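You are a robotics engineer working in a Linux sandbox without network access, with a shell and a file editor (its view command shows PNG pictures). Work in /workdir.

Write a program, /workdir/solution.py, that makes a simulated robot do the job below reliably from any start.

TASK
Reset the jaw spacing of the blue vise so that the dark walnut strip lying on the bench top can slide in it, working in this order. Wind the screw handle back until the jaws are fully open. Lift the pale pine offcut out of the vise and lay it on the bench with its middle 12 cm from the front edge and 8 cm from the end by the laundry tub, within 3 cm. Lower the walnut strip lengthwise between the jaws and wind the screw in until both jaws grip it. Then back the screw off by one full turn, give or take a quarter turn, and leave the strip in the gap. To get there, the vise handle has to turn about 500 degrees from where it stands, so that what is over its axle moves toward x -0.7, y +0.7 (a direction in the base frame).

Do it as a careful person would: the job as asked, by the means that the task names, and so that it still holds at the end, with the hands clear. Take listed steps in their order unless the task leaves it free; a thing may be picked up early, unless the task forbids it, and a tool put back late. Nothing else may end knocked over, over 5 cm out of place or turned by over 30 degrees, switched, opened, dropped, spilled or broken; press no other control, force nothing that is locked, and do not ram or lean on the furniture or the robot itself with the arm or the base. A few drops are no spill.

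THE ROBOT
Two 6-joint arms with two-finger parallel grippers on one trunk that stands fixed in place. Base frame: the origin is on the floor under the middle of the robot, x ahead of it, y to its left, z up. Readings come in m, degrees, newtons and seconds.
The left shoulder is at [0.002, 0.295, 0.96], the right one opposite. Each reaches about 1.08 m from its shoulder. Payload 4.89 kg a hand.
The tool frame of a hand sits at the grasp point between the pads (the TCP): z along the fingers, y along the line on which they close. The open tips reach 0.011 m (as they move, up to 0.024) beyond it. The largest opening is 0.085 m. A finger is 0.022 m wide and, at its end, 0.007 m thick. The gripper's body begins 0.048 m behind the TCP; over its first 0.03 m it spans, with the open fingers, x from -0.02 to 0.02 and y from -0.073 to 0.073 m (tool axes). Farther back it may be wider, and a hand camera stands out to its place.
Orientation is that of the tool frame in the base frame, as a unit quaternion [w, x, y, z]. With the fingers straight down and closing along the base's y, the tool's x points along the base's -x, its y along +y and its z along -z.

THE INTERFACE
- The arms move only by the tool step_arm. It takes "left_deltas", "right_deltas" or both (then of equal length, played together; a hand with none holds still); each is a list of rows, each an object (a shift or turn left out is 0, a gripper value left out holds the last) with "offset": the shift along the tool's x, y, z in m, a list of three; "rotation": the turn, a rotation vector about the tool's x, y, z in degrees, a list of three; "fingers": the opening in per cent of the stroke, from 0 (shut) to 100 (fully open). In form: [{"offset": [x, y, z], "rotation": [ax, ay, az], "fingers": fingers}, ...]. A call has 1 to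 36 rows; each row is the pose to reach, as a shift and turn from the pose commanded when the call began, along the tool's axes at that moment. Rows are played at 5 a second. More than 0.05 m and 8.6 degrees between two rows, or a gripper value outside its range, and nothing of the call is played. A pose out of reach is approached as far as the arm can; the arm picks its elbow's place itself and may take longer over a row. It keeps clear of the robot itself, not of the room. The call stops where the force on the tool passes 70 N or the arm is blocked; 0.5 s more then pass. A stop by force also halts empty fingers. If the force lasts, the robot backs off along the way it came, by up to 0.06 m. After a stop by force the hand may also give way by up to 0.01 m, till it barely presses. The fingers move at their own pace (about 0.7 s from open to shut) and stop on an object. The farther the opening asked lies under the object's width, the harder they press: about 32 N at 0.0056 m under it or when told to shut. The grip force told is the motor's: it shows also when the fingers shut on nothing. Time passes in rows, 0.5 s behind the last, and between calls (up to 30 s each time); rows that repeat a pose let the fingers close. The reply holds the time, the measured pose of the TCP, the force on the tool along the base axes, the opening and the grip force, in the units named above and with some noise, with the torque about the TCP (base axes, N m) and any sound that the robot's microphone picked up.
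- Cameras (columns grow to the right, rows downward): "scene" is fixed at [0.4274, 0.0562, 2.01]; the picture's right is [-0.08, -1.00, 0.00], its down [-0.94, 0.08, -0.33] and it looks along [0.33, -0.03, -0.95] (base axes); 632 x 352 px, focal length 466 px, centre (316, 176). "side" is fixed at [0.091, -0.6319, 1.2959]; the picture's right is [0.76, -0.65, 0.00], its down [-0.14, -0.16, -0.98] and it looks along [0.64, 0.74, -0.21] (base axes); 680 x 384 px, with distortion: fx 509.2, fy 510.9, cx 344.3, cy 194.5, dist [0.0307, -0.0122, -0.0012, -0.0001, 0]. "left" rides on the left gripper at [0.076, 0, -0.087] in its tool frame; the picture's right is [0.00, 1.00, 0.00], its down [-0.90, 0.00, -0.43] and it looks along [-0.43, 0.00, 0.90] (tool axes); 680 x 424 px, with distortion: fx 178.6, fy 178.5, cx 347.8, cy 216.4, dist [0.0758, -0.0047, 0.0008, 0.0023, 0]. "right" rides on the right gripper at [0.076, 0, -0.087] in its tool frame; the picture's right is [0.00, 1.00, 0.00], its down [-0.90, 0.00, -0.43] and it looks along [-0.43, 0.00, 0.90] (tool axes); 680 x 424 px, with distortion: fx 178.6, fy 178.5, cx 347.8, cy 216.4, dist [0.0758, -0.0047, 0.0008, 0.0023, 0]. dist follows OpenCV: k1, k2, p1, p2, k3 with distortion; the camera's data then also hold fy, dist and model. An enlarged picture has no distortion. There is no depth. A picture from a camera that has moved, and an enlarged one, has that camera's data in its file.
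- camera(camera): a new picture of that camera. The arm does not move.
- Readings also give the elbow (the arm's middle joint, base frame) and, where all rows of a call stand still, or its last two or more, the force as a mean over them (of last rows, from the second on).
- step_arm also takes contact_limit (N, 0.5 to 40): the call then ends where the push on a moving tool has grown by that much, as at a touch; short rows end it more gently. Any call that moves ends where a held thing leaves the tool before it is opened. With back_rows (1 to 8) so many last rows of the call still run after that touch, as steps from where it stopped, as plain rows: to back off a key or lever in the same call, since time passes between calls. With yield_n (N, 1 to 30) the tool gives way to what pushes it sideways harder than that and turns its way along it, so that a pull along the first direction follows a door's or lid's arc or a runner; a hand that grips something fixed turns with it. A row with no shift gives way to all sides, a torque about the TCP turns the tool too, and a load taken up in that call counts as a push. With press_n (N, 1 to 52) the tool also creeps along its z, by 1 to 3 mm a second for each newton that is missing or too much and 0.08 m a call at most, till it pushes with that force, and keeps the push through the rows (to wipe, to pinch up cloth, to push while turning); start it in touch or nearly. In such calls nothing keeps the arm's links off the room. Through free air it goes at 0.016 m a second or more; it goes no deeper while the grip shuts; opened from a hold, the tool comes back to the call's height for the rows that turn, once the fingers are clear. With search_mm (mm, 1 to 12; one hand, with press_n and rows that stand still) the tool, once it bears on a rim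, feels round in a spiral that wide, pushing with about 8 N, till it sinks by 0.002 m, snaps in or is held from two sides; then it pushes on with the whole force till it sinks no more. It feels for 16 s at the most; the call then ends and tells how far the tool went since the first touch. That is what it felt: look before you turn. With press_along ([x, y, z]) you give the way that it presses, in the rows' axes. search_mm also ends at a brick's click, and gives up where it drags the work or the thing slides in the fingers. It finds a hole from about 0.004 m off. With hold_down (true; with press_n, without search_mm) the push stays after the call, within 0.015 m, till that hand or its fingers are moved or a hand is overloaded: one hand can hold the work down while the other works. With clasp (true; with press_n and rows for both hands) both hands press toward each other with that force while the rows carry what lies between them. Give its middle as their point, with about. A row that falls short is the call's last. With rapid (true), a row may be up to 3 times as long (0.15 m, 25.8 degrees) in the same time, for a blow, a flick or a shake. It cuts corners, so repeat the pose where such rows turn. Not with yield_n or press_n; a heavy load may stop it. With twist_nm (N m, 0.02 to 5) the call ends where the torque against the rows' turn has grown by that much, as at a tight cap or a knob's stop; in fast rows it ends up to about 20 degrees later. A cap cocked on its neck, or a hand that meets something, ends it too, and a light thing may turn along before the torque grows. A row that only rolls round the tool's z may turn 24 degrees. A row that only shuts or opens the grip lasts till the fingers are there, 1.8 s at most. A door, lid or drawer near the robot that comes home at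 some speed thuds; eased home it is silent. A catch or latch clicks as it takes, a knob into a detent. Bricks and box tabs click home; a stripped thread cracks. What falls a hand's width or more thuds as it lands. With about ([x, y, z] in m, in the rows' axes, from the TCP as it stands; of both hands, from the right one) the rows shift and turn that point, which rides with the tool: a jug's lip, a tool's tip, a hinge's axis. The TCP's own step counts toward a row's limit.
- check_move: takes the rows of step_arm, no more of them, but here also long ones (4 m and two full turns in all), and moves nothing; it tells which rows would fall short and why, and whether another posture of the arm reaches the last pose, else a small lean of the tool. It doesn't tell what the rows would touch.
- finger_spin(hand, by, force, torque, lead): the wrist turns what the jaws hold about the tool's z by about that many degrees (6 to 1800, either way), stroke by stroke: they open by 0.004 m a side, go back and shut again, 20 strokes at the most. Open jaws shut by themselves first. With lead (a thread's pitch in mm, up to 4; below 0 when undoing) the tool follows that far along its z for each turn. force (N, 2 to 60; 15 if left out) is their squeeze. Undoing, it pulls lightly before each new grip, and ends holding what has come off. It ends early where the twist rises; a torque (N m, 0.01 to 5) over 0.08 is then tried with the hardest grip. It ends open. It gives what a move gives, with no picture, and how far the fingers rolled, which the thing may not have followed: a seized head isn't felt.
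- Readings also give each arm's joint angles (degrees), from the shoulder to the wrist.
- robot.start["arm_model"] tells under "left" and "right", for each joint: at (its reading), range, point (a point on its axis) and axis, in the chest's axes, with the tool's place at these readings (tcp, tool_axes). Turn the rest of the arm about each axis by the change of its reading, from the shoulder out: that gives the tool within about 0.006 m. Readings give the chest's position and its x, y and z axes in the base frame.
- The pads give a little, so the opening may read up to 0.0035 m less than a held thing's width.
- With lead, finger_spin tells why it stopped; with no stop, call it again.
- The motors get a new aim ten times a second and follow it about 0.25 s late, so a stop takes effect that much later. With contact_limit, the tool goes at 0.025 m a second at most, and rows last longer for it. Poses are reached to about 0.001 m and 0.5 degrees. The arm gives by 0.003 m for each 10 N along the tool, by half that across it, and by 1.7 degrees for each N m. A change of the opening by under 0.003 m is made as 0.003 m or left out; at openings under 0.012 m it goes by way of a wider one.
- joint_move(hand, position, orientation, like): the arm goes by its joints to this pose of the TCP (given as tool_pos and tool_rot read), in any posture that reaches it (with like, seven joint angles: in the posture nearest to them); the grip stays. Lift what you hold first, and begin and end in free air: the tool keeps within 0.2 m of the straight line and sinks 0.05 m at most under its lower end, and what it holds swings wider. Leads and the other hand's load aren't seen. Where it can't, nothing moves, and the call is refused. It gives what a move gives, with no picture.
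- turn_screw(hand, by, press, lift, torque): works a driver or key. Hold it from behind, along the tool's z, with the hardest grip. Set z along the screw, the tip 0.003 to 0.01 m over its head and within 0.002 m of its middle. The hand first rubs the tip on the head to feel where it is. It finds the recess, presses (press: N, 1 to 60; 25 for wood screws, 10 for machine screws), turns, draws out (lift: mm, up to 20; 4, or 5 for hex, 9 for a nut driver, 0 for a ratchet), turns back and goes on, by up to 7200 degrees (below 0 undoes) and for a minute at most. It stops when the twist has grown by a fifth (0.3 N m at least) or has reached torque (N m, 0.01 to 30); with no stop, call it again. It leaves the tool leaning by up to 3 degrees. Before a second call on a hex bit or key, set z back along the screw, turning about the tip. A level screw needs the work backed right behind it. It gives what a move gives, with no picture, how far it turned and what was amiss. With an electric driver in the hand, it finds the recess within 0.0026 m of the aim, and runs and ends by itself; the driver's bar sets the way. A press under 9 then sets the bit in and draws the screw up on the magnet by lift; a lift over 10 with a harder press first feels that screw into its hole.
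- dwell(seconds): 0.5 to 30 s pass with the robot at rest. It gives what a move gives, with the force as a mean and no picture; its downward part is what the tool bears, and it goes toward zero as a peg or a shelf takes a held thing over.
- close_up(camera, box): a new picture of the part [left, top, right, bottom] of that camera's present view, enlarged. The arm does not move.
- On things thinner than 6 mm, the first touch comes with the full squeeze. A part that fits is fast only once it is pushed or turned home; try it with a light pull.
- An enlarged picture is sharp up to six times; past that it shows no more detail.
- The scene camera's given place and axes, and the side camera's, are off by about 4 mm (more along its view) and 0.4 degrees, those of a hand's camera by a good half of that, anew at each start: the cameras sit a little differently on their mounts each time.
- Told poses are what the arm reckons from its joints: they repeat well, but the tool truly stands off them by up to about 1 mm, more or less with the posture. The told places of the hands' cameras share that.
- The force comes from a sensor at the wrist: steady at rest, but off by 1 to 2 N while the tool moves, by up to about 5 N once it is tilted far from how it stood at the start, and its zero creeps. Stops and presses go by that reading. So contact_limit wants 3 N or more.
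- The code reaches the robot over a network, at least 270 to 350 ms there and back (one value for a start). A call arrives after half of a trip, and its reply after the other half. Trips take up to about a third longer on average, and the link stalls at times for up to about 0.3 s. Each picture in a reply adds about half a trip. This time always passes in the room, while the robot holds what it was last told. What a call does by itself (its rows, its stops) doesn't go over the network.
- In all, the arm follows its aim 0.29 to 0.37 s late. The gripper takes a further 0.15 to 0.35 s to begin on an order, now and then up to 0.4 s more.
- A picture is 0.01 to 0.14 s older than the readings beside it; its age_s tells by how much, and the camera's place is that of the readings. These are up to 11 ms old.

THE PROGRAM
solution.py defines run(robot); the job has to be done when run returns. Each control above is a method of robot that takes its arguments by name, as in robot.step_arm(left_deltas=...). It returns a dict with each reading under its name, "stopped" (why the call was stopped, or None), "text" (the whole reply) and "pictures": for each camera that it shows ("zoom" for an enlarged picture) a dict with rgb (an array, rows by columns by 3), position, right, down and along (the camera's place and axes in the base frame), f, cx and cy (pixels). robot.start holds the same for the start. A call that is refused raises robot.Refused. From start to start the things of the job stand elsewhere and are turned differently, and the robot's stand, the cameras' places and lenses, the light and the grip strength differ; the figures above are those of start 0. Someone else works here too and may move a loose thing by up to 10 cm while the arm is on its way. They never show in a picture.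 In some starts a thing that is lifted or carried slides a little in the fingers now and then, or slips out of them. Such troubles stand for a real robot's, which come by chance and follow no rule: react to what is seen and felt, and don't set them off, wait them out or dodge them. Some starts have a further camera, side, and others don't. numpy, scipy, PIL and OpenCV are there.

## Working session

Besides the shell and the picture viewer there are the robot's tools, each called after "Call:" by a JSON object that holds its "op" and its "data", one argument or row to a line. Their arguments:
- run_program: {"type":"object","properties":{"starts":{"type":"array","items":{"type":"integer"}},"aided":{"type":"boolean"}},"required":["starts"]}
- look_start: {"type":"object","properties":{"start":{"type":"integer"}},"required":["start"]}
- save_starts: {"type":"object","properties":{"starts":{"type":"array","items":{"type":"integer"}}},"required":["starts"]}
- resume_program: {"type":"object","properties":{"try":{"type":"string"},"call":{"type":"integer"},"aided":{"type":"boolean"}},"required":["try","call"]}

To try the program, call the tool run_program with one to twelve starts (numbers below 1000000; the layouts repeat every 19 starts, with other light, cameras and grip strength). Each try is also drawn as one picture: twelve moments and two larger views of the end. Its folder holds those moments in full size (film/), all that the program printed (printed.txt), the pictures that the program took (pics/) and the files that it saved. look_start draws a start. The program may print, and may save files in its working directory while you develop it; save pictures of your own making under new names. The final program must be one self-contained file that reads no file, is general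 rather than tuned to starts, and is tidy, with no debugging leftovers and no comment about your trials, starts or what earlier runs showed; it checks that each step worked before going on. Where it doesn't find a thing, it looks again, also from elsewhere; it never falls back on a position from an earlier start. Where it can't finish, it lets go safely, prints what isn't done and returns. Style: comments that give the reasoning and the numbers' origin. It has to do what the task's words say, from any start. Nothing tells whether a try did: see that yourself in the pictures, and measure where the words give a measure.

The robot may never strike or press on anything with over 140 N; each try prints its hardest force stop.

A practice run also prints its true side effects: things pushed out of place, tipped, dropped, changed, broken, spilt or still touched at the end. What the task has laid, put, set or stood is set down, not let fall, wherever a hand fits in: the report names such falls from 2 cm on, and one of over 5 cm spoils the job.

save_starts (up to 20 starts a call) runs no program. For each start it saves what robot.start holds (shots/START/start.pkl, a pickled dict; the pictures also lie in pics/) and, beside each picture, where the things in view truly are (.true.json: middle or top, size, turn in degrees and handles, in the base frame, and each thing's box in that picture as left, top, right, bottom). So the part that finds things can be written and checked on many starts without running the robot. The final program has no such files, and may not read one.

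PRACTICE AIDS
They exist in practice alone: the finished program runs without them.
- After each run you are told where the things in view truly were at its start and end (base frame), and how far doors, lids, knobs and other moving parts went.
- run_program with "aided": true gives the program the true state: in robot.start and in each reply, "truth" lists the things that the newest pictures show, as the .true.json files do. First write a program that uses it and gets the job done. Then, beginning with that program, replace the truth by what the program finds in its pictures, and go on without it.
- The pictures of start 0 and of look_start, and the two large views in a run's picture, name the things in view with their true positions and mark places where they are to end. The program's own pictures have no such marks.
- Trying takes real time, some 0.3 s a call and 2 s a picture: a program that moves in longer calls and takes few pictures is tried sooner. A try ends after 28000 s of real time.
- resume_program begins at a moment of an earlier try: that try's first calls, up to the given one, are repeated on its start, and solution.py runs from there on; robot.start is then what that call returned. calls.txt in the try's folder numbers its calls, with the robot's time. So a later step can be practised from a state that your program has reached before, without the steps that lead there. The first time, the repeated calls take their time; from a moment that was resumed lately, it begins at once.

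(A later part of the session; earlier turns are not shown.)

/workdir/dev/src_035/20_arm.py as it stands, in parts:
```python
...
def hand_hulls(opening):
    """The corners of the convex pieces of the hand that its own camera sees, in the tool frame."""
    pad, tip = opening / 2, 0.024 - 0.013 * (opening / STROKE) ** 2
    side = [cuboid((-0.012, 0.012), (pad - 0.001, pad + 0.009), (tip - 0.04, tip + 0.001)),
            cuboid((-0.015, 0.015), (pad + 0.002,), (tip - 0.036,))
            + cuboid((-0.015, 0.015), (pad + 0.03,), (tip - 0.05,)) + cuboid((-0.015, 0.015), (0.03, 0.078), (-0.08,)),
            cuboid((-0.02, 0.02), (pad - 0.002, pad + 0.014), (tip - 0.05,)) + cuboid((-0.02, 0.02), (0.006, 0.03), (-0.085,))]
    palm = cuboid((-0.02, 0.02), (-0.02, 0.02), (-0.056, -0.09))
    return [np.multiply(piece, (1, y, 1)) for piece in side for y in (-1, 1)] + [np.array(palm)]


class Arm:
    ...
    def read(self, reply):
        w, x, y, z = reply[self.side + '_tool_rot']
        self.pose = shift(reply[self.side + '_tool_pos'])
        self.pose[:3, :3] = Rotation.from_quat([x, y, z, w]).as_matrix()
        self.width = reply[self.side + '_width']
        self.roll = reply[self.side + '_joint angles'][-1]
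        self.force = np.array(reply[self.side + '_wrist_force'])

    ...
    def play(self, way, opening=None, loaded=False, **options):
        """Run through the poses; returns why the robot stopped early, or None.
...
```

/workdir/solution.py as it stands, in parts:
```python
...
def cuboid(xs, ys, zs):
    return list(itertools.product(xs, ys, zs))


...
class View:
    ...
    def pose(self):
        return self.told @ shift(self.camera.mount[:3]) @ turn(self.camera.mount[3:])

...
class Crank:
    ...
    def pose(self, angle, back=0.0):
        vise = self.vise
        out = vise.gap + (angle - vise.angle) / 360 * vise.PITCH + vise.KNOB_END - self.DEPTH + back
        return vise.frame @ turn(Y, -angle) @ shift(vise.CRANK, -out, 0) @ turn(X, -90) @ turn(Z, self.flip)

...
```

```bash
cd /workdir && sed -n 860,1290p solution.py
```

```text
        vise.clutter = []
        for contour in cv2.findContours(other, cv2.RETR_EXTERNAL, cv2.CHAIN_APPROX_SIMPLE)[0]:
            centre, size, angle = cv2.minAreaRect(contour)
            if max(size) * cell > 0.02:
                pose = vise.frame @ shift(*(corner + np.multiply(centre, cell)), vise.BENCH) @ turn(Z, angle)
                vise.clutter.append((pose, np.r_[np.add(size, 1) * cell / 2, 0.015]))

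    # -- the wood

    def lay_on(self, views, block, solid, place, slack, reaches, blotch=0):
        """Lay a block's outline on the pictures; place(move) is its pose after a small move. Returns
        that pose and how convincing it is, from 0 to 1: by the outline found and by the colour within.
        What would be in sight of it has to account for the blotch, in pixels, that led to it."""
        screens = self.vise.parts() + self.screens(block)
        x, share = fit(views, lambda x: [(place(moves([x])[0]), solid)], slack, reaches, screens)
        pose = place(moves([x])[0])
        area, coloured = np.sum([view.filled((pose, solid), screens) for view in views], axis=0)
        return pose, share * coloured / max(area, blotch, 200)

    def match(self, views, block, solid, seeds, spread, low, high):
        """The pose, in the span from low to high in the vise's frame, that best explains the block's
        colour, and how convincing it is. spread tells which ways the block may move."""
        frame, votes = self.vise.frame, {view: view.votes(block.colour) for view in views}

        def inside(x):
            # Close to a lens a few patches of skin would outvote everything else.
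            off = [np.linalg.norm(apply(frame, x[:, :3]) - view.pose[:3, 3], axis=1) > 0.12 for view in views]
            return np.all(off, axis=0) & ((x[:, :3] >= low) & (x[:, :3] <= high)).all(1)

        def score(x):
            poses = frame @ moves(x)
            pixels = sum(view.cover(votes[view], poses, solid) for view in views)
            # A slight pull toward the last known place settles what the pictures leave open.
            pull = 0 if block.pose is None else np.linalg.norm(poses[:, :3, 3] - block.pose[:3, 3], axis=1)
            return np.where(inside(x), pixels * (1 - 0.5 * np.minimum(pull, 0.1)), -np.inf)

        seeds = self.random.permutation(seeds[inside(seeds)])[:1500]
        best, pixels = search(score, seeds, spread) if len(seeds) else (None, 0)
        if pixels < 100:
            return None, 0.0
        rough = frame @ moves([best])[0]
        return self.lay_on(views, block, solid, lambda move: rough @ move, np.multiply(spread, 0.5),
                           (0.008, 0.004, 0.003), 0.9 * pixels)

    def find(self, block, views, plainly=False, askew=False):
        """Look for the block lying flat on the bench or on a part of the vise; with askew, any way up.
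        Takes the pose that suits all the pictures best, if it is convincing. To be seen plainly, its
        middle has to be in a picture too: a corner at the edge of one fits more than one heading."""
        vise, count = self.vise, 8000
        # What it may lie on: the height, the span of its middle, and how far it can be turned there.
        # On the bench that span ends where the left hand's reach does.
        supports = [(vise.BENCH, (vise.end, vise.front), (0.22, 0.5), 90),
                    (vise.FLOOR, (-0.06, 0.016 - vise.gap), (0.06, -0.016), 0),
                    (vise.TOP, (-0.07, -0.04 - vise.gap), (0.07, 0.045), 90),
                    (vise.ANVIL, (-0.04, 0.07), (0.04, 0.135), 90)]
        if block.pose is not None:      # where it was last, it most likely still is
            supports.sort(key=lambda support: abs(support[0] + block.size[2] / 2 - vise.local(block.pose)[2, 3]))
        rolls = (0,) if block.size[1] == block.size[2] else (0, 90)
        guesses = [(roll, floor + block.size[2 - roll // 90] / 2, low, high, (0, 0, yaw))
                   for roll in rolls for floor, low, high, yaw in supports]
        if askew:
            guesses.append((0, 0.03, (vise.end, vise.front - 0.08), (0.22, 0.5), (45, 45, 90)))
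        best, sure = None, self.PLAIN if plainly else self.CONVINCING
        for roll, height, low, high, turns in guesses:
            lying, free = Block(block.name, block.colour, block.size[[0, 2, 1]] if roll else block.size), any(turns[:2])
            heights = vise.frame[2, 3] + height + free * self.random.uniform(-0.08, 0.08, count)
            spots = np.concatenate([self.spots(view, block.colour, heights, count) for view in views])
            seeds = np.c_[apply(np.linalg.inv(vise.frame), spots), self.random.uniform(-1, 1, spots.shape) * turns]
            spread = (0.015, 0.015, 0.015 * free, 12 * free, 12 * free, 8 if turns[2] else 0.2)
            pose, quality = self.match(views, block, lying.solid(), seeds, spread,
                                       low + (height - 0.001 - 0.09 * free,), high + (height + 0.001 + 0.12 * free,))
            # More freedom always fits a little better.
            if quality - 0.05 * free > sure and (not plainly or any(view.frames(pose[:3, 3]) for view in views)):
                best, sure = pose @ turn(X, -roll), quality
                if sure > self.PLAIN and not askew:
                    break
        if best is not None:
            block.settle(best)
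        return best is not None

    def confirm(self, block, view):
        """Whether the block is seen within a few mm of where it was; corrects its pose by that."""
        pose, quality = self.lay_on([view], block, block.solid(), lambda move: block.pose @ move,
                                    (0.002, 0.002, 0.002, 1, 1, 1), (0.008, 0.004, 0.003))
        if quality > self.CONVINCING:
            block.pose = pose
        return quality > self.CONVINCING

    def find_slip(self, block, view, tool, held):
        """The slide and the droop of the block since it was held so; None if it can't be made out."""
        solid = block.solid(0.002)
        slips = np.array(list(itertools.product(np.arange(0, 0.045, 0.006), (0, 5, 10, 16, 24, 33, 44, 56, 70))))
        poses = np.array([tool @ slipped(held, *slip) for slip in slips])
        # Setting the block down mends too little droop but not too much, so doubt goes to less.
        likely = 0.85 ** (np.sqrt(slips[:, 0] / 0.02) + np.sqrt(slips[:, 1] / 4))
        # An end that hides behind the hand spoils no outline, so the colour covered counts too.
        covered = view.cover(view.votes(block.colour), poses, solid)
        quality = np.zeros(len(slips))
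        for i in np.flatnonzero(covered > 0.7 * covered.max()):
            quality[i] = self.lay_on([view], block, solid, lambda move: poses[i] @ move,
                                     (0.002, 0.001, 0.002, 0, 0.5, 0.3), (0.004, 0.002))[1]
        best = np.argmax(likely * covered * quality)
        return slips[best] if quality[best] > self.CONVINCING else None

# ---------------------------------------------------------------- the crank

class Crank:
    """The right hand at the vise's handle.

    The knob is fast on its bar and would roll out of a hand that only circles. So the hand rolls
    along with it and closes along the knob's path: one pad pushes, and a small error in the
    circle only lets the knob creep across the pads. At the wrist's end the hand takes a new grip.
    """
    OPEN = 0.045            # 14 mm of room on each side of the 17 mm knob
    DEPTH = 0.010           # TCP past the knob's end: the tips then stay 15 mm off the bar
    ROLL_END = 166          # the last joint ends at 175 degrees
    ARC = 64                # a call's turn; in a longer one the running force swings far enough to stop it
    STOP_FORCE = 12         # the screw runs at about 6 N

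    def __init__(self, arm, vise):
        self.arm, self.vise, self.flip = arm, vise, 0

    def pose(self, angle, back=0.0):
        vise = self.vise
        out = vise.gap + (angle - vise.angle) / 360 * vise.PITCH + vise.KNOB_END - self.DEPTH + back
        return vise.frame @ turn(Y, -angle) @ shift(vise.CRANK, -out, 0) @ turn(X, -90) @ turn(Z, self.flip)

    def room(self, way):
        """How far the wrist can follow the knob in that direction (+1 opens, -1 shuts)."""
        roll = self.arm.solve(self.pose(self.vise.angle)[None])[1][0]
        return self.ROLL_END + way * self.arm.sense * roll if abs(roll) < self.ROLL_END + 3 else 0

    def choose_grip(self, way):
        rooms = []
        for self.flip in (0, 180):
            rooms.append(self.room(way))
        self.flip = 180 * int(np.argmax(rooms))

    def follow(self):
        """The gripped knob is where the pads are."""
        x, _, z = self.vise.local(self.arm.pose)[:3, 3]
        self.vise.turned_to(self.vise.angle + wrap(np.degrees(np.arctan2(z, x)) - self.vise.angle))

    def holding(self):
        return 0.013 < self.arm.width < 0.022

    def take(self, way, boxes):
        self.choose_grip(way)
        at_knob = self.pose(self.vise.angle)
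        if not self.arm.travel(self.pose(self.vise.angle, back=0.06), boxes, self.OPEN):
            raise Trouble('the right hand has no clear way to the handle')
        if self.arm.play(self.arm.line(self.arm.pose, at_knob, 0.005), contact_limit=4):
            return False
        self.arm.fingers(0)
        return self.holding()

    def regrip(self, way):
        arm, before = self.arm, self.flip
        arm.fingers(self.OPEN)
        here = self.pose(self.vise.angle)
        arm.play([here])
        self.choose_grip(way)
        if self.flip != before:
            # Half a turn toward the middle of the joint's range, in rows that only roll.
            arm.play([arm.pose @ turn(Z, -arm.sense * np.sign(arm.roll) * 179 * k / 8) for k in range(1, 9)])
            arm.play([self.pose(self.vise.angle)])
        arm.fingers(0)

    def release(self):
        self.arm.fingers(self.OPEN)
        self.arm.play(self.arm.line(self.arm.pose, self.arm.pose @ shift(0, 0, -0.07)))

    def arc(self, by, row=8, **options):
        start = self.vise.angle
        count = int(np.ceil(abs(by) / row))
        stop = self.arm.play([self.pose(start + by * k / count) for k in range(1, count + 1)], loaded=True, **options)
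        self.follow()
        return stop

    def blocked(self, way):
        """Lead the knob by 7 degrees, which the arm's give turns into about 17 N, or 1 N m.

        A free screw follows to within 3 degrees; at a stop it stays, and is now hand-tight.
        """
        before = self.vise.angle
        self.arc(7 * way, row=1.5)
        stuck = self.holding() and way * (self.vise.angle - before) < 2
        self.arm.play([self.pose(self.vise.angle)], loaded=True)
        return stuck

    def wind(self, goal):
        """Turn the gripped knob to the angle goal. Returns 'there', 'blocked' or 'lost'."""
        way = np.sign(goal - self.vise.angle)
        for _ in range(60):
            left = way * (goal - self.vise.angle)
            if not self.holding():
                return 'lost'
            if left < 5:
                return 'there'
            if self.room(way) < 25:
                self.regrip(way)
                continue
            # 8 degrees of the wrist's range are kept for trying a stop.
            if self.arc(way * min(left, self.ARC, self.room(way) - 8), contact_limit=self.STOP_FORCE):
                if self.holding() and self.blocked(way):
                    return 'blocked'
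        return 'lost'


# ---------------------------------------------------------------- planning for the left hand

class Planner:
    """Finds grips and ways for the wood.

    The jaws hide the middle of a block in the vise, so there it is held by one end. The bench lies
    at the edge of the arm's reach, so the hand has to lean outward; it leans along the block, which
    keeps the pads flat on its sides.

    margin is asked for on top of the least room and reach. A plan made with a margin still holds
    without it when the next look shows things a little differently.
    """
    SIDE_ROOM = 0.012       # between each open pad and the wood
    TIGHT = 0.002           # least room at a grip, where all places are freshly measured
    LOOSE = 0.018           # least room under way,
    SLIP = (0.01, 6)        # even if the block slides and droops this far in the pads between two looks

    def __init__(self, arm, vise, blocks, margin):
        self.arm, self.vise, self.blocks, self.margin = arm, vise, blocks, margin

    def boxes(self, without=None, nudge=0):
        """Everything solid, the bench first."""
        others = [block.box() for block in self.blocks if block is not without and block.pose is not None]
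        return self.vise.boxes() + [(pose, half - (nudge, nudge, 0)) for pose, half in self.vise.clutter] + others

    def opening(self, block):
        return min(block.size[1] + 2 * self.SIDE_ROOM, STROKE)

    def room(self, poses, block, opening):
        """The hand's room at each pose, less the margin. The bench top is left out of that as long as
        the hand is clear of it, since the fingertips come near it at every grip."""
        bench, *rest = self.boxes(block)
        poses = np.asarray(poses)
        room = np.full(len(poses), -1.0)
        able = self.arm.solve(poses)[0] >= REACH_SPARE + self.margin
        able[able] = self.arm.clearance(poses[able], [bench], opening) >= min(self.margin, 0) + 0.002
        room[able] = self.arm.clearance(poses[able], rest, opening) - self.margin
        return room

    def load_room(self, poses, block, held, slip=(0, 0)):
        outline = np.concatenate([apply(slipped(held, *each), block.outline()) for each in {(0, 0), slip}])
        points = apply(np.asarray(poses), outline)
        return np.min([box_distance(points, *box).min(1) for box in self.boxes(block)], axis=0)

    def passable(self, way, block, opening, room):
        return self.room(way, block, opening).min() >= room and self.arm.steady(way)

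    @staticmethod
    @functools.cache
    def holds(length, width, height):
        """The tool poses in a block's frame that are worth trying, and how good each is by itself.

        A hold nearer the middle has less to bear against the block's weight, a deeper one has more
        of the pads on it, and an upright hand has more lean left to make up for a slip. A camera on
        the side of the free end sees the block's whole length, and so any droop.
        """
        half, litres = np.array([length, width, height]) / 2, 1000 * length * width * height
        # The TCP stays 28 mm or more over the block's foot, so that the tips miss what it lies on.
        depths = [depth for depth in (0.02, 0.015, 0.009, 0.004) if height - depth > 0.028]
        # The hand's body has to miss the block too, and so do the links that swing in behind the pads.
        spheres = [sphere for sphere in hand_spheres(0) if sphere[1] == 0]
        spheres = np.array(spheres + [(x, 0, z, 0) for x in np.linspace(-0.02, 0.02, 9) for z in (-0.028, -0.04)])
        poses, worth = [], []
        for inset, lean, ahead in itertools.product((0.014, 0.02, 0.028, 0.036, 0.055, 0.075, 0.1, 0.125, 0.15),
                                                    range(10, 66, 5), (False, True)):
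            for depth in depths:
                hold = shift(inset - length / 2, 0, height / 2 - depth) @ leaning(lean, ahead)
                if (box_distance(apply(hold, spheres[:, :3]), np.eye(4), half) > spheres[:, 3]).all():
                    arm, sighted = min(inset, length - inset), ahead == (inset < length / 2)
                    poses += [hold, turn(Z, 180) @ hold]
                    relief = litres * (min(arm, 0.036) + 0.07 * arm)
                    worth += [relief + 0.4 * depth - 2e-5 * lean + 0.003 * sighted] * 2
                    break
        return np.array(poses), np.array(worth)

    def ease(self, tools, block, opening):
        """How well the hand fits at each pose: room and spare reach, up to what is ample."""
        room = self.room(tools, block, opening)
        ease = np.minimum(room, 0.01) + 0.3 * np.minimum(self.arm.solve(tools)[0], 0.03)
        return np.where(room >= self.TIGHT, ease, -np.inf)

    def can_grip(self, block, pose):
        return self.ease(pose @ self.holds(*block.size)[0], block, self.opening(block)).max() > -1

    def over(self, grip):
        """The pose from which a grip is looked at and gone to."""
        return self.arm.in_reach(shift(0, 0, 0.07) @ grip @ shift(0, 0, -0.03))

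    def near(self, grip):
        """The last pose on the way to a grip at which the tips are still above the wood."""
        return self.arm.in_reach(shift(0, 0, 0.045) @ grip @ shift(0, 0, -0.005))

    def can_descend(self, block, grip):
        way = self.arm.line(self.over(grip), self.near(grip)) + self.arm.line(self.near(grip), grip, 0.008)
        return self.passable([self.over(grip)] + way, block, self.opening(block), self.TIGHT)

    def raised(self, tool, rise):
        """The way straight up, bent toward the shoulder where the reach runs out."""
        return [self.arm.in_reach(p) for p in self.arm.line(tool, shift(0, 0, rise) @ tool, 0.015)]

    def carry(self, block, tool, held, goal):
        """The way that takes a block, held at the pose held in the tool frame, from the tool pose to
        straight over its goal, as low as is clear: (way up, way across), or None."""
        arm, width = self.arm, block.size[1]
        end = goal @ np.linalg.inv(held)
        if self.room([end], block, self.opening(block))[0] < self.TIGHT:        # room to let go
            return None
        # The block goes down straight from where it is clear of whatever stands beside its goal.
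        shaft = np.array([shift(0, 0, rise) @ end for rise in np.arange(0.005, 0.22, 0.01)])
        hand, load = self.room(shaft, block, width), self.load_room(shaft, block, held)
        clear = np.minimum(hand, self.load_room(shaft, block, held, self.SLIP)) >= self.LOOSE + 0.002
        top = np.argmax(clear)
        if not clear[top] or min(hand[:top].min(), load[:top].min()) < 0 or not arm.steady(shaft[:top + 1]):
            return None
        above = shaft[top]
        for height in np.arange(above[2, 3], above[2, 3] + 0.18, 0.015):
            up = self.raised(tool, max(height - tool[2, 3], 0))
            down = self.raised(above, max(up[-1][2, 3] - above[2, 3], 0))[::-1]
            across = [arm.in_reach(p) for p in arm.line(up[-1], down[0])] + down[1:] + [above]
            # The way up starts in touch, so it only must not go deeper into anything.
            start = min(self.load_room([tool], block, held)[0], 0) - 0.002
            if (self.passable(up + across, block, width, min(self.room([tool], block, width)[0], 0))
                    and self.load_room(up, block, held).min() >= start
                    and min(self.room(across, block, width).min(),
                            self.load_room(across, block, held, self.SLIP).min()) >= self.LOOSE):
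                return up, across
        return None

    def delivery(self, block, tool, held, goals):
        """The first goal that the held block can be taken to, either end first, and the way there."""
        for goal in goals:
            for end in (goal, goal @ turn(Z, 180)):
                way = self.carry(block, tool, held, end)
                if way:
                    return end, way
        return None

    def transfer(self, block, pose, goals):
        """The best grip that takes the block from pose to one of the goals, and that goal; or None."""
        holds, worth = self.holds(*block.size)
        opening = self.opening(block)
        worth = worth + self.ease(pose @ holds, block, opening)
        marks = [(0, 0, 0), (0.076, 0, -0.087)]     # TCP and camera
        for miss in block.missed:                   # what failed once is tried another way
            worth[np.abs(apply(pose @ holds, marks) - apply(miss, marks)).max((1, 2)) < 0.02] = -np.inf
        holds, worth = holds[worth > -1], worth[worth > -1]
        if not len(holds):
            return None
        ends = [goal @ turn(Z, half) for goal in goals for half in (0, 180)]
        table = np.array([worth + self.ease(end @ holds, block, opening) for end in ends])
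        table -= 0.001 * (np.arange(len(ends)) // 2)[:, None]       # goals come in the order of preference
        rolls = np.array([self.arm.solve(p @ holds)[1] for p in [pose] + ends])
        table[np.abs(rolls[1:] - rolls[0]) > 180] = -np.inf         # the last joint's end lies between
        for best in np.argsort(-table, axis=None)[:24]:
            i, j = np.unravel_index(best, table.shape)
            grip = pose @ holds[j]
            if (table[i, j] > -1 and self.can_descend(block, grip)
                    and self.carry(block, grip, np.linalg.inv(holds[j]), ends[i])):
                return grip, ends[i]
        return None

    def lying(self, block, x, y, angle):
        """The block's pose on the bench at a place and heading in the vise's frame."""
        return self.vise.frame @ shift(x, y, self.vise.BENCH + block.size[2] / 2) @ turn(Z, angle)

    def has_room(self, block, pose, room, nudge=0):
        """Whether the block could lie there: on the bench and that far from everything else, once the
        loose tools have given way by nudge."""
        points = apply(pose, block.outline())
        x, y, _ = apply(np.linalg.inv(self.vise.frame), points).T
        if x.min() < self.vise.end - 0.02 or y.min() < self.vise.front - 0.02:      # an end may stand over
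            return False
        return all(box_distance(points, *box).min() >= room for box in self.boxes(block, nudge)[1:])

    def waysides(self, block, pose):
        """Free places on the bench, those nearest to a pose first."""
        local = self.vise.local(pose)
        steps = np.arange(-0.18, 0.181, 0.03)
        moves = sorted(itertools.product(steps, steps, range(-75, 91, 15)),
                       key=lambda m: np.hypot(m[0], m[1]) + abs(m[2]) * 0.001)
        for dx, dy, twist in moves:
            place = self.lying(block, local[0, 3] + dx, local[1, 3] + dy, heading(local) + twist)
            if self.has_room(block, place, 0.02):
                yield place

    def relay(self, block, pose, goals):
        """Where no one grip suits both ends: a grip, and a wayside at which to change it; or None."""
        if not self.can_grip(block, pose):
            return None
        # The block comes to lie at the wayside only about as meant, hence the wider margin.
        later = Planner(self.arm, self.vise, self.blocks, self.margin + 0.004)
        useful = (place for place in self.waysides(block, pose) if later.transfer(block, place, goals))
        for place in itertools.islice(useful, 40):
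            found = self.transfer(block, pose, [place])
            if found:
                return found
        return None

    def trail(self, block, pose, spot, step, nudge):
        """The poses through which a block goes while a spot on it is drawn along by equal steps, as far
        as it has room. The far end only follows lengthwise, so the block turns like a trailer."""
        path = [pose]
        while len(path) < 28:
            along, aside, _ = step @ path[-1][:3, :3]
            # The tips' friction against the turn makes the trailer act a tenth longer.
            swing = np.degrees(aside / (1.1 * (spot[0] + block.size[0] / 2)))
            path.append(path[-1] @ shift(spot + (along, aside, 0)) @ turn(Z, swing) @ shift(-spot))
            if len(path) > 3 and not self.has_room(block, path[-1], 0.004, nudge):
                break
        return path[:-2]

    def drag(self, block, pose, goals):
        """For a block that lies across the arm's line too far out for any grip: the shortest drag by
        the shut fingertips, pressed on one end, that brings it in reach. Returns the tool's poses, or
        None. Only if nothing else will do may the block nudge a tool aside, by 15 mm at most."""
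        length, _, height = block.size
        for onward, nudge, stride in ((self.transfer, 0, 1), (self.transfer, 0.015, 1), (self.relay, 0.015, 5)):
            options = []
            for inset, end, bearing in itertools.product((0.02, 0.045), (0, 180), range(-105, 106, 15)):
                spot, frame = np.array([length / 2 - inset, 0, height / 2]), pose @ turn(Z, end)
                path = self.trail(block, frame, spot, 0.008 * (frame @ turn(Z, bearing))[:3, 0], nudge)
                options += [(count + 200 * inset, path[:count], spot) for count in range(len(path), 6, -2)]
```

```bash
cd /workdir && sed -n 1290,1727p solution.py
```

```text
                options += [(count + 200 * inset, path[:count], spot) for count in range(len(path), 6, -2)]
            for _, path, spot in sorted(options, key=lambda option: option[0])[::stride]:
                # Tried two steps short, since the drag only comes out about as meant.
                way = self.can_grip(block, path[-3]) and self.pressing(block, apply(np.array(path), [spot])[:, 0])
                if way and onward(block, path[-3], goals):
                    return way
        return None

    def pressing(self, block, path):
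        """Tool poses, all turned alike, that keep the shut tips on a path of points; or None."""
        out = path[0] - self.arm.base
        for lean, skew, ahead in itertools.product(range(30, 66, 5), (-10, -20, 0, -30, 10), (True, False)):
            # What touches is the tips' lower edge: 24 mm past the TCP and half a finger's width aside.
            hand = (turn(Z, np.degrees(np.arctan2(out[1], out[0])) + skew) @ leaning(lean, ahead)
                    @ shift(0.011 if ahead else -0.011, 0, -0.024))
            way = [shift(point) @ hand for point in path]
            if self.passable(way, block, 0, self.TIGHT) and self.passable(
                    [self.over(way[0]), way[0], way[-1], self.over(way[-1])], block, 0, self.TIGHT):
                return way
        return None


# ---------------------------------------------------------------- the job

class Job:
    """The task's steps. Each one ends with a check, and raises Trouble if that can't be met."""

    # Tool poses, in the vise's frame, from which the hand cameras look.
    LOOKOUTS = [shift(-0.16, 0.08, 0.22) @ leaning(22, True),                   # the bench by the tub
                shift(-0.16, 0.02, 0.2) @ turn(Z, 70) @ leaning(20, False)]
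    TOPS = [shift(-0.08, -0.024, 0.17) @ leaning(30, True),                     # down the gap
            shift(-0.05, -0.024, 0.17) @ leaning(35, False)]
    FRONTS = [shift(x, -0.29, z) @ turn(X, -90) @ turn(Z, roll)                 # the handle
              for x, z, roll in ((0.03, 0.05, 0), (-0.03, 0.05, 180), (0, 0.03, 90))]

    def __init__(self, robot):
        self.left, self.right = Arm(robot, 'left'), Arm(robot, 'right')
        self.home = {arm: arm.pose for arm in (self.left, self.right)}
        self.pine = Block('pine offcut', 'pine', (0.22, 0.038, 0.06))
        self.walnut = Block('walnut strip', 'walnut', (0.2, 0.038, 0.038))
        self.blocks = [self.pine, self.walnut]
        self.eyes = Eyes(robot, self.home, self.blocks)
        self.vise = self.crank = self.wary = self.bold = self.plan = None
        self.load = None                # the block in the left hand,
        self.gripped = self.held = None  # and its pose in the tool frame, at the grip and now
        self.open_gap = None            # about where the jaws' travel ends
        self.clamped_at = None          # the handle's angle when the jaws gripped the strip

    # -- looking

    def go(self, arm, pose):
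        """Take an empty hand to a pose in the vise's frame; False if there is no clear way."""
        return arm.travel(arm.in_reach(self.vise.frame @ pose), self.plan.boxes(), STROKE)

    def views(self, arm, poses):
        return [self.eyes.look(arm.side) for pose in poses if self.go(arm, pose)]

    def first_sight(self):
        """Find the vise with the fixed camera, or else with both hands' cameras, tipped up to look
        ahead. That turns the hands in place, the only move known to be clear so far. Returns the
        fixed camera's picture."""
        far = self.eyes.look('scene')
        if self.eyes.find_vise([far], self.pine):
            return far
        for arm in self.home:
            arm.play(arm.line(arm.pose, arm.pose @ turn(Y, -35)))
        far, *near = map(self.eyes.look, ('scene', 'left', 'right'))
        if self.eyes.find_vise([far], self.pine) or self.eyes.find_vise(near, self.pine):
            return far
        raise Trouble('the blue vise with the pine offcut in it is nowhere to be seen')

    def survey(self):
        eyes, far = self.eyes, self.first_sight()
        self.vise = vise = eyes.vise
        self.crank = Crank(self.right, vise)
        self.wary, self.bold, self.plan = (Planner(self.left, vise, self.blocks, margin)
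                                           for margin in (0.003, 0.0, -0.002))
        above = []
        for _ in range(2):
            # The first place may be 2 cm off, so the closest view waits for a better one.
            above, seemed = self.views(self.left, self.LOOKOUTS[::-1] + self.TOPS[:1]), vise.frame[:3, 3]
            eyes.measure_vise([far] + above, self.pine, (0.025, 0.015, 0.01, 0.006))
            far.trim(seemed, vise.frame[:3, 3])
            fronts = self.views(self.right, self.FRONTS)
            close = above + fronts + self.views(self.left, self.TOPS[1:])
            for reaches in ((0.01, 0.006, 0.004), (0.006, 0.004, 0.003, 0.003)):
                knob = eyes.find_knob(fronts)
                share = eyes.measure_vise([far] + close, self.pine, reaches, calibrate=True)
            # A right fit finds about 0.7 of the outline; the rest is lost in shade and gloss.
            if knob and share > 0.45 and eyes.find_bench(above):
                break
        else:
            raise Trouble('the vise and the edges of its bench can not be measured')
        if not eyes.find(self.walnut, [far], plainly=True):
            self.locate(self.walnut)
        eyes.find_clutter(far)
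        self.open_gap = vise.gap + 500 / 360 * vise.PITCH       # the task's figure

    def locate(self, block, thorough=False):
        """Find a block anew, wherever it has been moved or has fallen to, and the other one with it.
        One picture will do for a block that plainly lies flat; how one leans takes all of them."""
        eyes = self.eyes
        for _ in range(2):
            views = []
            for pose in self.LOOKOUTS + self.TOPS + [None]:
                if pose is None:        # the fixed camera, with the arm out of its sight
                    self.left.travel(self.home[self.left], self.plan.boxes(), STROKE)
                new = [eyes.look('scene')] if pose is None else self.views(self.left, [pose])
                views += new
                seen = [each for each in self.blocks if new and eyes.find(each, new, plainly=True)]
                if block in seen and not thorough:
                    return
            if eyes.find(block, views, askew=True):
                return
            thorough = False
        raise Trouble(f'the {block.name} is nowhere to be seen')

    def glance(self, block):
        """Look from where the hand is whether the block still lies as it did. Returns the small
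        shift that it is now seen to have, or None if it has been moved."""
        before, view = block.pose, self.eyes.look('left')
        flat = before[2, 2] > 0.99999
        if not (self.eyes.find(block, [view]) if flat else self.eyes.confirm(block, view)):
            return None
        # Ends that are out of sight, or seen at a grazing angle, say nothing new about the place lengthwise.
        kept = block.pose @ shift(-between(before, block.pose)[0][0], 0, 0)
        pixels = view.project(apply(np.array([kept, block.pose]), cuboid((-1, 1), (-1, 1), (1,)) * block.size / 2))
        if (np.linalg.norm(pixels[1] - pixels[0], axis=1) * view.sample(view.free, pixels)).max() < 4:
            block.pose = kept
        offset, spin = between(before, block.pose)
        small = np.linalg.norm(offset) < 0.012 and np.linalg.norm(spin) < 5
        return block.pose @ np.linalg.inv(before) if small else None

    # -- the screw

    def sight_knob(self):
        if not any(self.eyes.find_knob(self.views(self.right, self.FRONTS)) for _ in range(2)):
            raise Trouble("the handle's knob is nowhere to be seen")

    def wind(self, goal):
        """Take the knob, turn it to the angle goal and let go; returns whether it was blocked before."""
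        for _ in range(5):
            outcome = 'lost'
            if self.crank.take(np.sign(goal - self.vise.angle), self.plan.boxes()):
                outcome = self.crank.wind(goal)
            self.crank.release()
            if outcome != 'lost':
                return outcome == 'blocked'
            self.sight_knob()
        raise Trouble('the right hand does not keep hold of the handle')

    def wind_to_stop(self, first, last):
        """Wind toward a stop that should lie between two gaps; False if there is none. A stop that
        comes sooner counts only if a new grip finds it too."""
        vise = self.vise
        for _ in range(2):
            if not self.wind(vise.angle + (last - vise.gap) / vise.PITCH * 360):
                return False
            if (vise.gap - first) * (last - first) >= 0:
                break
        return True

    def open_vise(self):
        stopped = self.wind_to_stop(self.open_gap - 0.002, self.open_gap + 0.012)
        if not stopped or self.vise.gap < self.walnut.size[1] + 0.006:
            raise Trouble('the jaws do not open to a stop that leaves room for the strip')
        self.go(self.right, self.FRONTS[-1])        # out of the left hand's way

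    def clamp(self):
        """The jaws grip the strip when the screw stops at its width; the gap is known to 1.5 mm."""
        width = self.walnut.size[1]
        for again in (False, True):
            if again:
                self.open_vise()
                self.seat_walnut()
            if self.wind_to_stop(width + 0.003, width - 0.004) and self.vise.gap < width + 0.003:
                self.clamped_at = self.vise.angle
                return
        raise Trouble('the jaws do not close on the strip')

    def back_off(self):
        goal = self.clamped_at + 360
        for _ in range(3):
            self.wind(goal)
            self.sight_knob()
            if abs(self.vise.angle - goal) < 45:    # half of what the task allows
                return
        raise Trouble('the handle does not come to stand one turn back')

    # -- the wood

    def holding(self, block):
        return abs(self.left.width - block.size[1]) < 0.006

    def arrive(self, block, tool, opening):
        """Bring the hand over a tool pose on the block, and glance at it."""
        if not self.left.travel(self.plan.over(tool), self.plan.boxes(), opening):
            return None
        return self.glance(block)

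    def pick(self, block, grip):
        """Grip the block, with a last look from just above it; False if it isn't in the hand then."""
        arm, plan, vise = self.left, self.plan, self.vise
        change = self.arrive(block, grip, plan.opening(block))
        if change is None or not plan.can_descend(block, change @ grip):
            return False
        grip = change @ grip
        arm.play(arm.line(arm.pose, plan.near(grip)))
        change = self.glance(block)
        if change is not None:
            grip = change @ grip
            if vise.seats(block):       # the pads draw it to the middle, so that it comes out without scraping
                grip = vise.frame @ shift(0, -vise.gap / 2 - vise.local(block.pose)[1, 3], 0) @ vise.local(grip)
            arm.play(arm.line(arm.pose, grip, 0.005), contact_limit=4)
            if np.linalg.norm(between(arm.pose, grip)[0]) < 0.006:
                arm.fingers(0)
                if self.holding(block):
                    block.pose = squared(block.pose, arm.pose)
                    self.load = block
                    self.gripped = self.held = np.linalg.solve(arm.pose, block.pose)
                    return True
        self.withdraw(block)
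        return False

    def withdraw(self, block):
        arm = self.left
        arm.fingers(self.plan.opening(block))
        self.load = None
        near, over = self.plan.near(arm.pose), self.plan.over(arm.pose)
        arm.play(arm.line(arm.pose, near, 0.012) + arm.line(near, over))

    def move_load(self, way, **options):
        """Move the held block; raises Dropped if it leaves the pads."""
        if self.left.play(way, **options):
            self.left.fingers(0)        # a stop halts empty fingers before they are shut
        if not self.holding(self.load):
            raise Dropped
        self.load.pose = self.left.pose @ self.held

    def has_slipped(self):
        """Look how the block sits in the pads; whether that has changed."""
        arm, before = self.left, self.held
        slip = self.eyes.find_slip(self.load, self.eyes.look('left'), arm.pose, self.gripped)
        if slip is not None:
            self.held = slipped(self.gripped, *slip)
        self.move_load([arm.pose])
        return not np.allclose(before, self.held)

    def carry(self, goals):
        """Take the held block over the first goal that it can get to, or else over a wayside, and
        return that place. With no way on, it is the place that the block was last over.

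        A droop seen there is made up for only once, since a weak grip lets the block sag anew each
        time it is levelled. What is left of it is undone by the support that it is lowered onto.
        """
        arm, plan, block = self.left, self.plan, self.load
        place, held = block.pose, self.held
        for lifted in (False, True, True):
            places = itertools.chain(goals, itertools.islice(plan.waysides(block, block.pose), 60))
            found = plan.delivery(block, arm.pose, self.held, places)
            if found is None:
                break
            goal, (up, across) = found
            if lifted:
                place, held = goal, self.held
            way = up + across * lifted      # the first lift alone shows how the grip bears the weight
            self.move_load(way + way[-1:])
            if not self.has_slipped() and lifted and np.linalg.norm(between(arm.pose, way[-1])[0]) < 0.004:
                break
        self.held = held
        return place

    def lower(self, goal):
        """Lower the held block by touch; False if it meets something before it is at its goal.

        It is aimed too low, by 4 mm and by all that it seems to have slipped, so that the touch ends
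        the move. A free end that hangs a little touches first, and 6 N on it turn the block level.
        """
        end = shift(0, 0, -0.004 - np.linalg.norm((self.held - self.gripped)[:3, 3])) @ goal @ np.linalg.inv(self.held)
        self.move_load(self.left.line(self.left.pose, end, 0.005), contact_limit=6)
        # A slide that went unseen brings the touch sooner, but not as soon as a jaw's top, 50 mm up.
        return (self.load.pose - goal)[2, 3] < 0.03

    def let_go(self):
        """Lower the held block straight onto whatever is under it, and leave it there."""
        arm = self.left
        height = self.vise.local(arm.pose)[2, 3] - self.vise.BENCH - 0.025      # the tips reach 24 mm past the TCP
        arm.play(arm.line(arm.pose, shift(0, 0, -height) @ arm.pose, 0.005), contact_limit=6)
        self.withdraw(self.load)

    def put(self, goals):
        """Set the held block down, at one of the goals if it can be; False if it fell instead."""
        block = self.load
        try:
            for _ in range(4):
                goal = self.carry(goals)
                if self.lower(goal):
                    self.withdraw(block)
                    return True
                # Something is in the way there, so only goals that lie to its side are left.
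                goals = [other for other in goals
                         if np.abs(apply(np.linalg.solve(goal, other), [-0.1 * X, 0.1 * X])[:, 1]).max() > 0.002]
        except Dropped:
            block.pose = None
            self.withdraw(block)
            return False
        self.let_go()
        return True

    def draw_in(self, block, way):
        """Drag the block by the shut fingertips; False if it isn't found under them."""
        arm = self.left
        change = self.arrive(block, way[0], 0)
        if change is None:
            return False
        way = [arm.in_reach(change @ pose) for pose in way]
        arm.play(arm.line(arm.pose, shift(0, 0, 0.015) @ way[0]))
        touched = bool(arm.play(arm.line(arm.pose, shift(0, 0, -0.008) @ way[0], 0.003), contact_limit=3))
        if touched:
            level = shift(0, 0, arm.pose[2, 3] - way[0][2, 3])
            # 6 N is three times the strip's weight: it sticks to the pads and slides on the bench.
            arm.play([arm.pose] * 3 + [level @ pose for pose in way], press_n=6, press_along=(-arm.pose[2, :3]).tolist())
        arm.play(self.plan.raised(arm.pose, 0.07))
        return touched

    def bring(self, block, places):
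        """Get a block to its goal, by as many grips as that takes. places() gives the goals and some
        spare ones. A block that fell is taken up again even if it happens to lie right, and whatever
        goes wrong is followed by a thorough look."""
        fell = doubt = False
        for _ in range(12):
            self.locate(block, doubt)
            if self.in_place(block) and not fell:
                return
            goals, spares = places()
            ways = itertools.product(filter(None, (goals, spares)),
                                     (Planner.transfer, Planner.relay, Planner.drag), (self.wary, self.bold))
            found = None
            for wanted, method, planner in ways:
                found = method(planner, block, block.pose, wanted)
                if found:
                    break
            if not found:
                if doubt and not block.missed:
                    break
                doubt, block.missed = True, []
            elif method is Planner.drag:
                doubt = not self.draw_in(block, found)
            elif self.pick(block, found[0]):
                fell = doubt = not self.put([found[1]] + (goals + spares) * (method is Planner.transfer))
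            else:
                block.missed.append(found[0])
                doubt = True
        if block.pose is None or not self.in_place(block):
            raise Trouble(f'the hand finds no way to take the {block.name} to its place')

    def pine_place(self, dx=0, dy=0, angle=0):
        """The task's place for the pine: 8 cm from the bench's end and 12 cm from its front."""
        return self.plan.lying(self.pine, self.vise.end + 0.08 + dx, self.vise.front + 0.12 + dy, angle)

    def in_place(self, block):
        if block is self.walnut:
            return self.vise.seats(block)
        # 2 of the task's 3 cm; the rest is left to the error of measuring.
        return np.linalg.norm((block.pose - self.pine_place())[:3, 3]) < 0.02

    def lay_pine(self):
        def places():
            # At 120 degrees it clears the vise's foot and the bench's edges, and leaves the most room
            # for the hand at the strip. Another heading, or 12 mm aside, will do if that is taken.
            poses = [self.pine_place(dx, dy, angle)
                     for dx, dy in ((0, 0), (0, -0.012), (-0.012, 0), (0.012, 0))
                     for angle in (120, 130, 110, 140, 100, 150, 90, 75, 60)]
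            free = [pose for pose in poses if self.plan.has_room(self.pine, pose, 0.004)]
            return free[:1], free[1:12]

        self.bring(self.pine, places)

    def seat_walnut(self):
        vise, walnut = self.vise, self.walnut

        def places():
            # Its middle may be 12 mm off the slide's, which leaves the fingers more room beside the jaws.
            poses = [vise.frame @ shift(dx, dy - vise.gap / 2, vise.FLOOR + walnut.size[2] / 2)
                     for dy in (0, 0.003, -0.003) for dx in (0, -0.004, -0.008, -0.012)]
            return poses[:4], poses[4:]

        self.bring(walnut, places)

    def review(self):
        """With the hands clear, see that the wood is still in place: someone may have moved it."""
        for _ in range(3):
            self.stand_down()
            view = self.eyes.look('scene')
            if all(self.eyes.find(block, [view]) and self.in_place(block) for block in self.blocks):
                return
            for block in self.blocks:       # only a close look counts against it
                self.locate(block)
            if all(map(self.in_place, self.blocks)):
                return
            self.lay_pine()
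            self.locate(self.walnut)
            if not self.in_place(self.walnut):
                for step in (self.open_vise, self.seat_walnut, self.clamp, self.back_off):
                    step()
        raise Trouble('the wood does not stay in place')

    def stand_down(self):
        """Let go of whatever is still held, and take both hands well clear."""
        if self.vise is None:
            return
        if self.load:
            self.let_go()
        if self.right.width < Crank.OPEN - 0.01:
            self.crank.release()
        for arm, pose in self.home.items():
            arm.travel(pose, self.plan.boxes(), STROKE)


def run(robot):
    job = Job(robot)
    steps = [('find the vise and the wood', job.survey),
             ('open the jaws fully', job.open_vise),
             ('lay the pine offcut on the bench', job.lay_pine),
             ('lower the walnut strip between the jaws', job.seat_walnut),
             ('grip the strip with the jaws', job.clamp),
             ('back the screw off by one turn', job.back_off),
             ('see that all is still in place', job.review)]
    try:
        while steps:
            steps[0][1]()
            del steps[0]
    except (Trouble, robot.Refused) as trouble:
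        print(f'Stopped: {trouble}. Not done: ' + '; '.join(name for name, _ in steps) + '.')
    try:
        job.stand_down()
    except (Trouble, robot.Refused) as trouble:
        print(f'Not done: taking the hands clear ({trouble}).')
```

```bash
cd /workdir && cat build.sh && awk 'length>120 {print FILENAME": "FNR": "length}' src/*.py; tail -c 200 src/35_eyes.py | cat -A | tail -4; python3 -m pyflakes solution.py 2>&1 | head
```

```text
#!/bin/sh
# build.sh dev -> with tracing;  build.sh -> the clean program
cd /workdir
cat src/10_things.py src/20_arm.py src/30_vision.py src/35_eyes.py src/40_crank.py src/50_plan.py src/60_job.py > /tmp/all.py
if [ "$1" = dev ]; then cat /tmp/all.py dev/trace.py $2 > solution.py; else grep -v 'self\.log' /tmp/all.py > solution.py; fi
python -c "import ast;ast.parse(open('solution.py').read())" && wc -l solution.py
src/20_arm.py: 28: 127
src/60_job.py: 302: 121
* covered * quality)$
        self.log.append(('slip', round(quality[0], 2), round(quality[best], 2), int((quality > 0).sum())))$
        return slips[best] if quality[best] > self.CONVINCING else None$
python3.13: No module named pyflakes
```

```bash
cd /workdir && python - <<'E'
p='src/20_arm.py'; s=open(p).read()
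old="""            cuboid((-0.02, 0.02), (pad - 0.002, pad + 0.014), (tip - 0.05,)) + cuboid((-0.02, 0.02), (0.006, 0.03), (-0.085,))]
"""
new="""            cuboid((-0.02, 0.02), (pad - 0.002, pad + 0.014), (tip - 0.05,))
            + cuboid((-0.02, 0.02), (0.006, 0.03), (-0.085,))]
"""
assert old in s; open(p,'w').write(s.replace(old,new))
p='src/60_job.py'; s=open(p).read()
old="""            arm.play([arm.pose] * 3 + [level @ pose for pose in way], press_n=6, press_along=(-arm.pose[2, :3]).tolist())
"""
new="""            down = (-arm.pose[2, :3]).tolist()
            arm.play([arm.pose] * 3 + [level @ pose for pose in way], press_n=6, press_along=down)
"""
assert old in s; open(p,'w').write(s.replace(old,new))
p='src/35_eyes.py'; s=open(p).read()
open(p,'w').write(s+"\n")
E
./build.sh; grep -n -B3 -A2 '^# ------' solution.py | head -80; grep -n 'print\|open(\|pickle\|truth' solution.py; mkdir -p dev/src_040 && cp src/* dev/src_040/
```

```text
1730 solution.py
22-    """The wood has slipped out of the hand."""
23-
24-
25:# ---------------------------------------------------------------- geometry
26-
27-def unit(v):
--
99-    return np.linalg.norm(np.maximum(beyond, 0), axis=-1) + np.minimum(beyond.max(axis=-1), 0)
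100-
101-
102:# ---------------------------------------------------------------- the things
103-
104-class Solid:
--
260-        return [(self.frame @ shift(np.mean(s, axis=1)), np.ptp(s, axis=1) / 2) for s in spans]
261-
262-
263:# ---------------------------------------------------------------- the arms
264-
265-STROKE = 0.085          # the fingers' largest opening
--
462-        return True
463-
464-
465:# ---------------------------------------------------------------- pictures
466-
467-def ramp(x, zero, one):
--
963-        return slips[best] if quality[best] > self.CONVINCING else None
964-
965-
966:# ---------------------------------------------------------------- the crank
967-
968-class Crank:
--
1068-        return 'lost'
1069-
1070-
1071:# ---------------------------------------------------------------- planning for the left hand
1072-
1073-class Planner:
--
1311-        return None
1312-
1313-
1314:# ---------------------------------------------------------------- the job
1315-
1316-class Job:
1726:        print(f'Stopped: {trouble}. Not done: ' + '; '.join(name for name, _ in steps) + '.')
1730:        print(f'Not done: taking the hands clear ({trouble}).')
```

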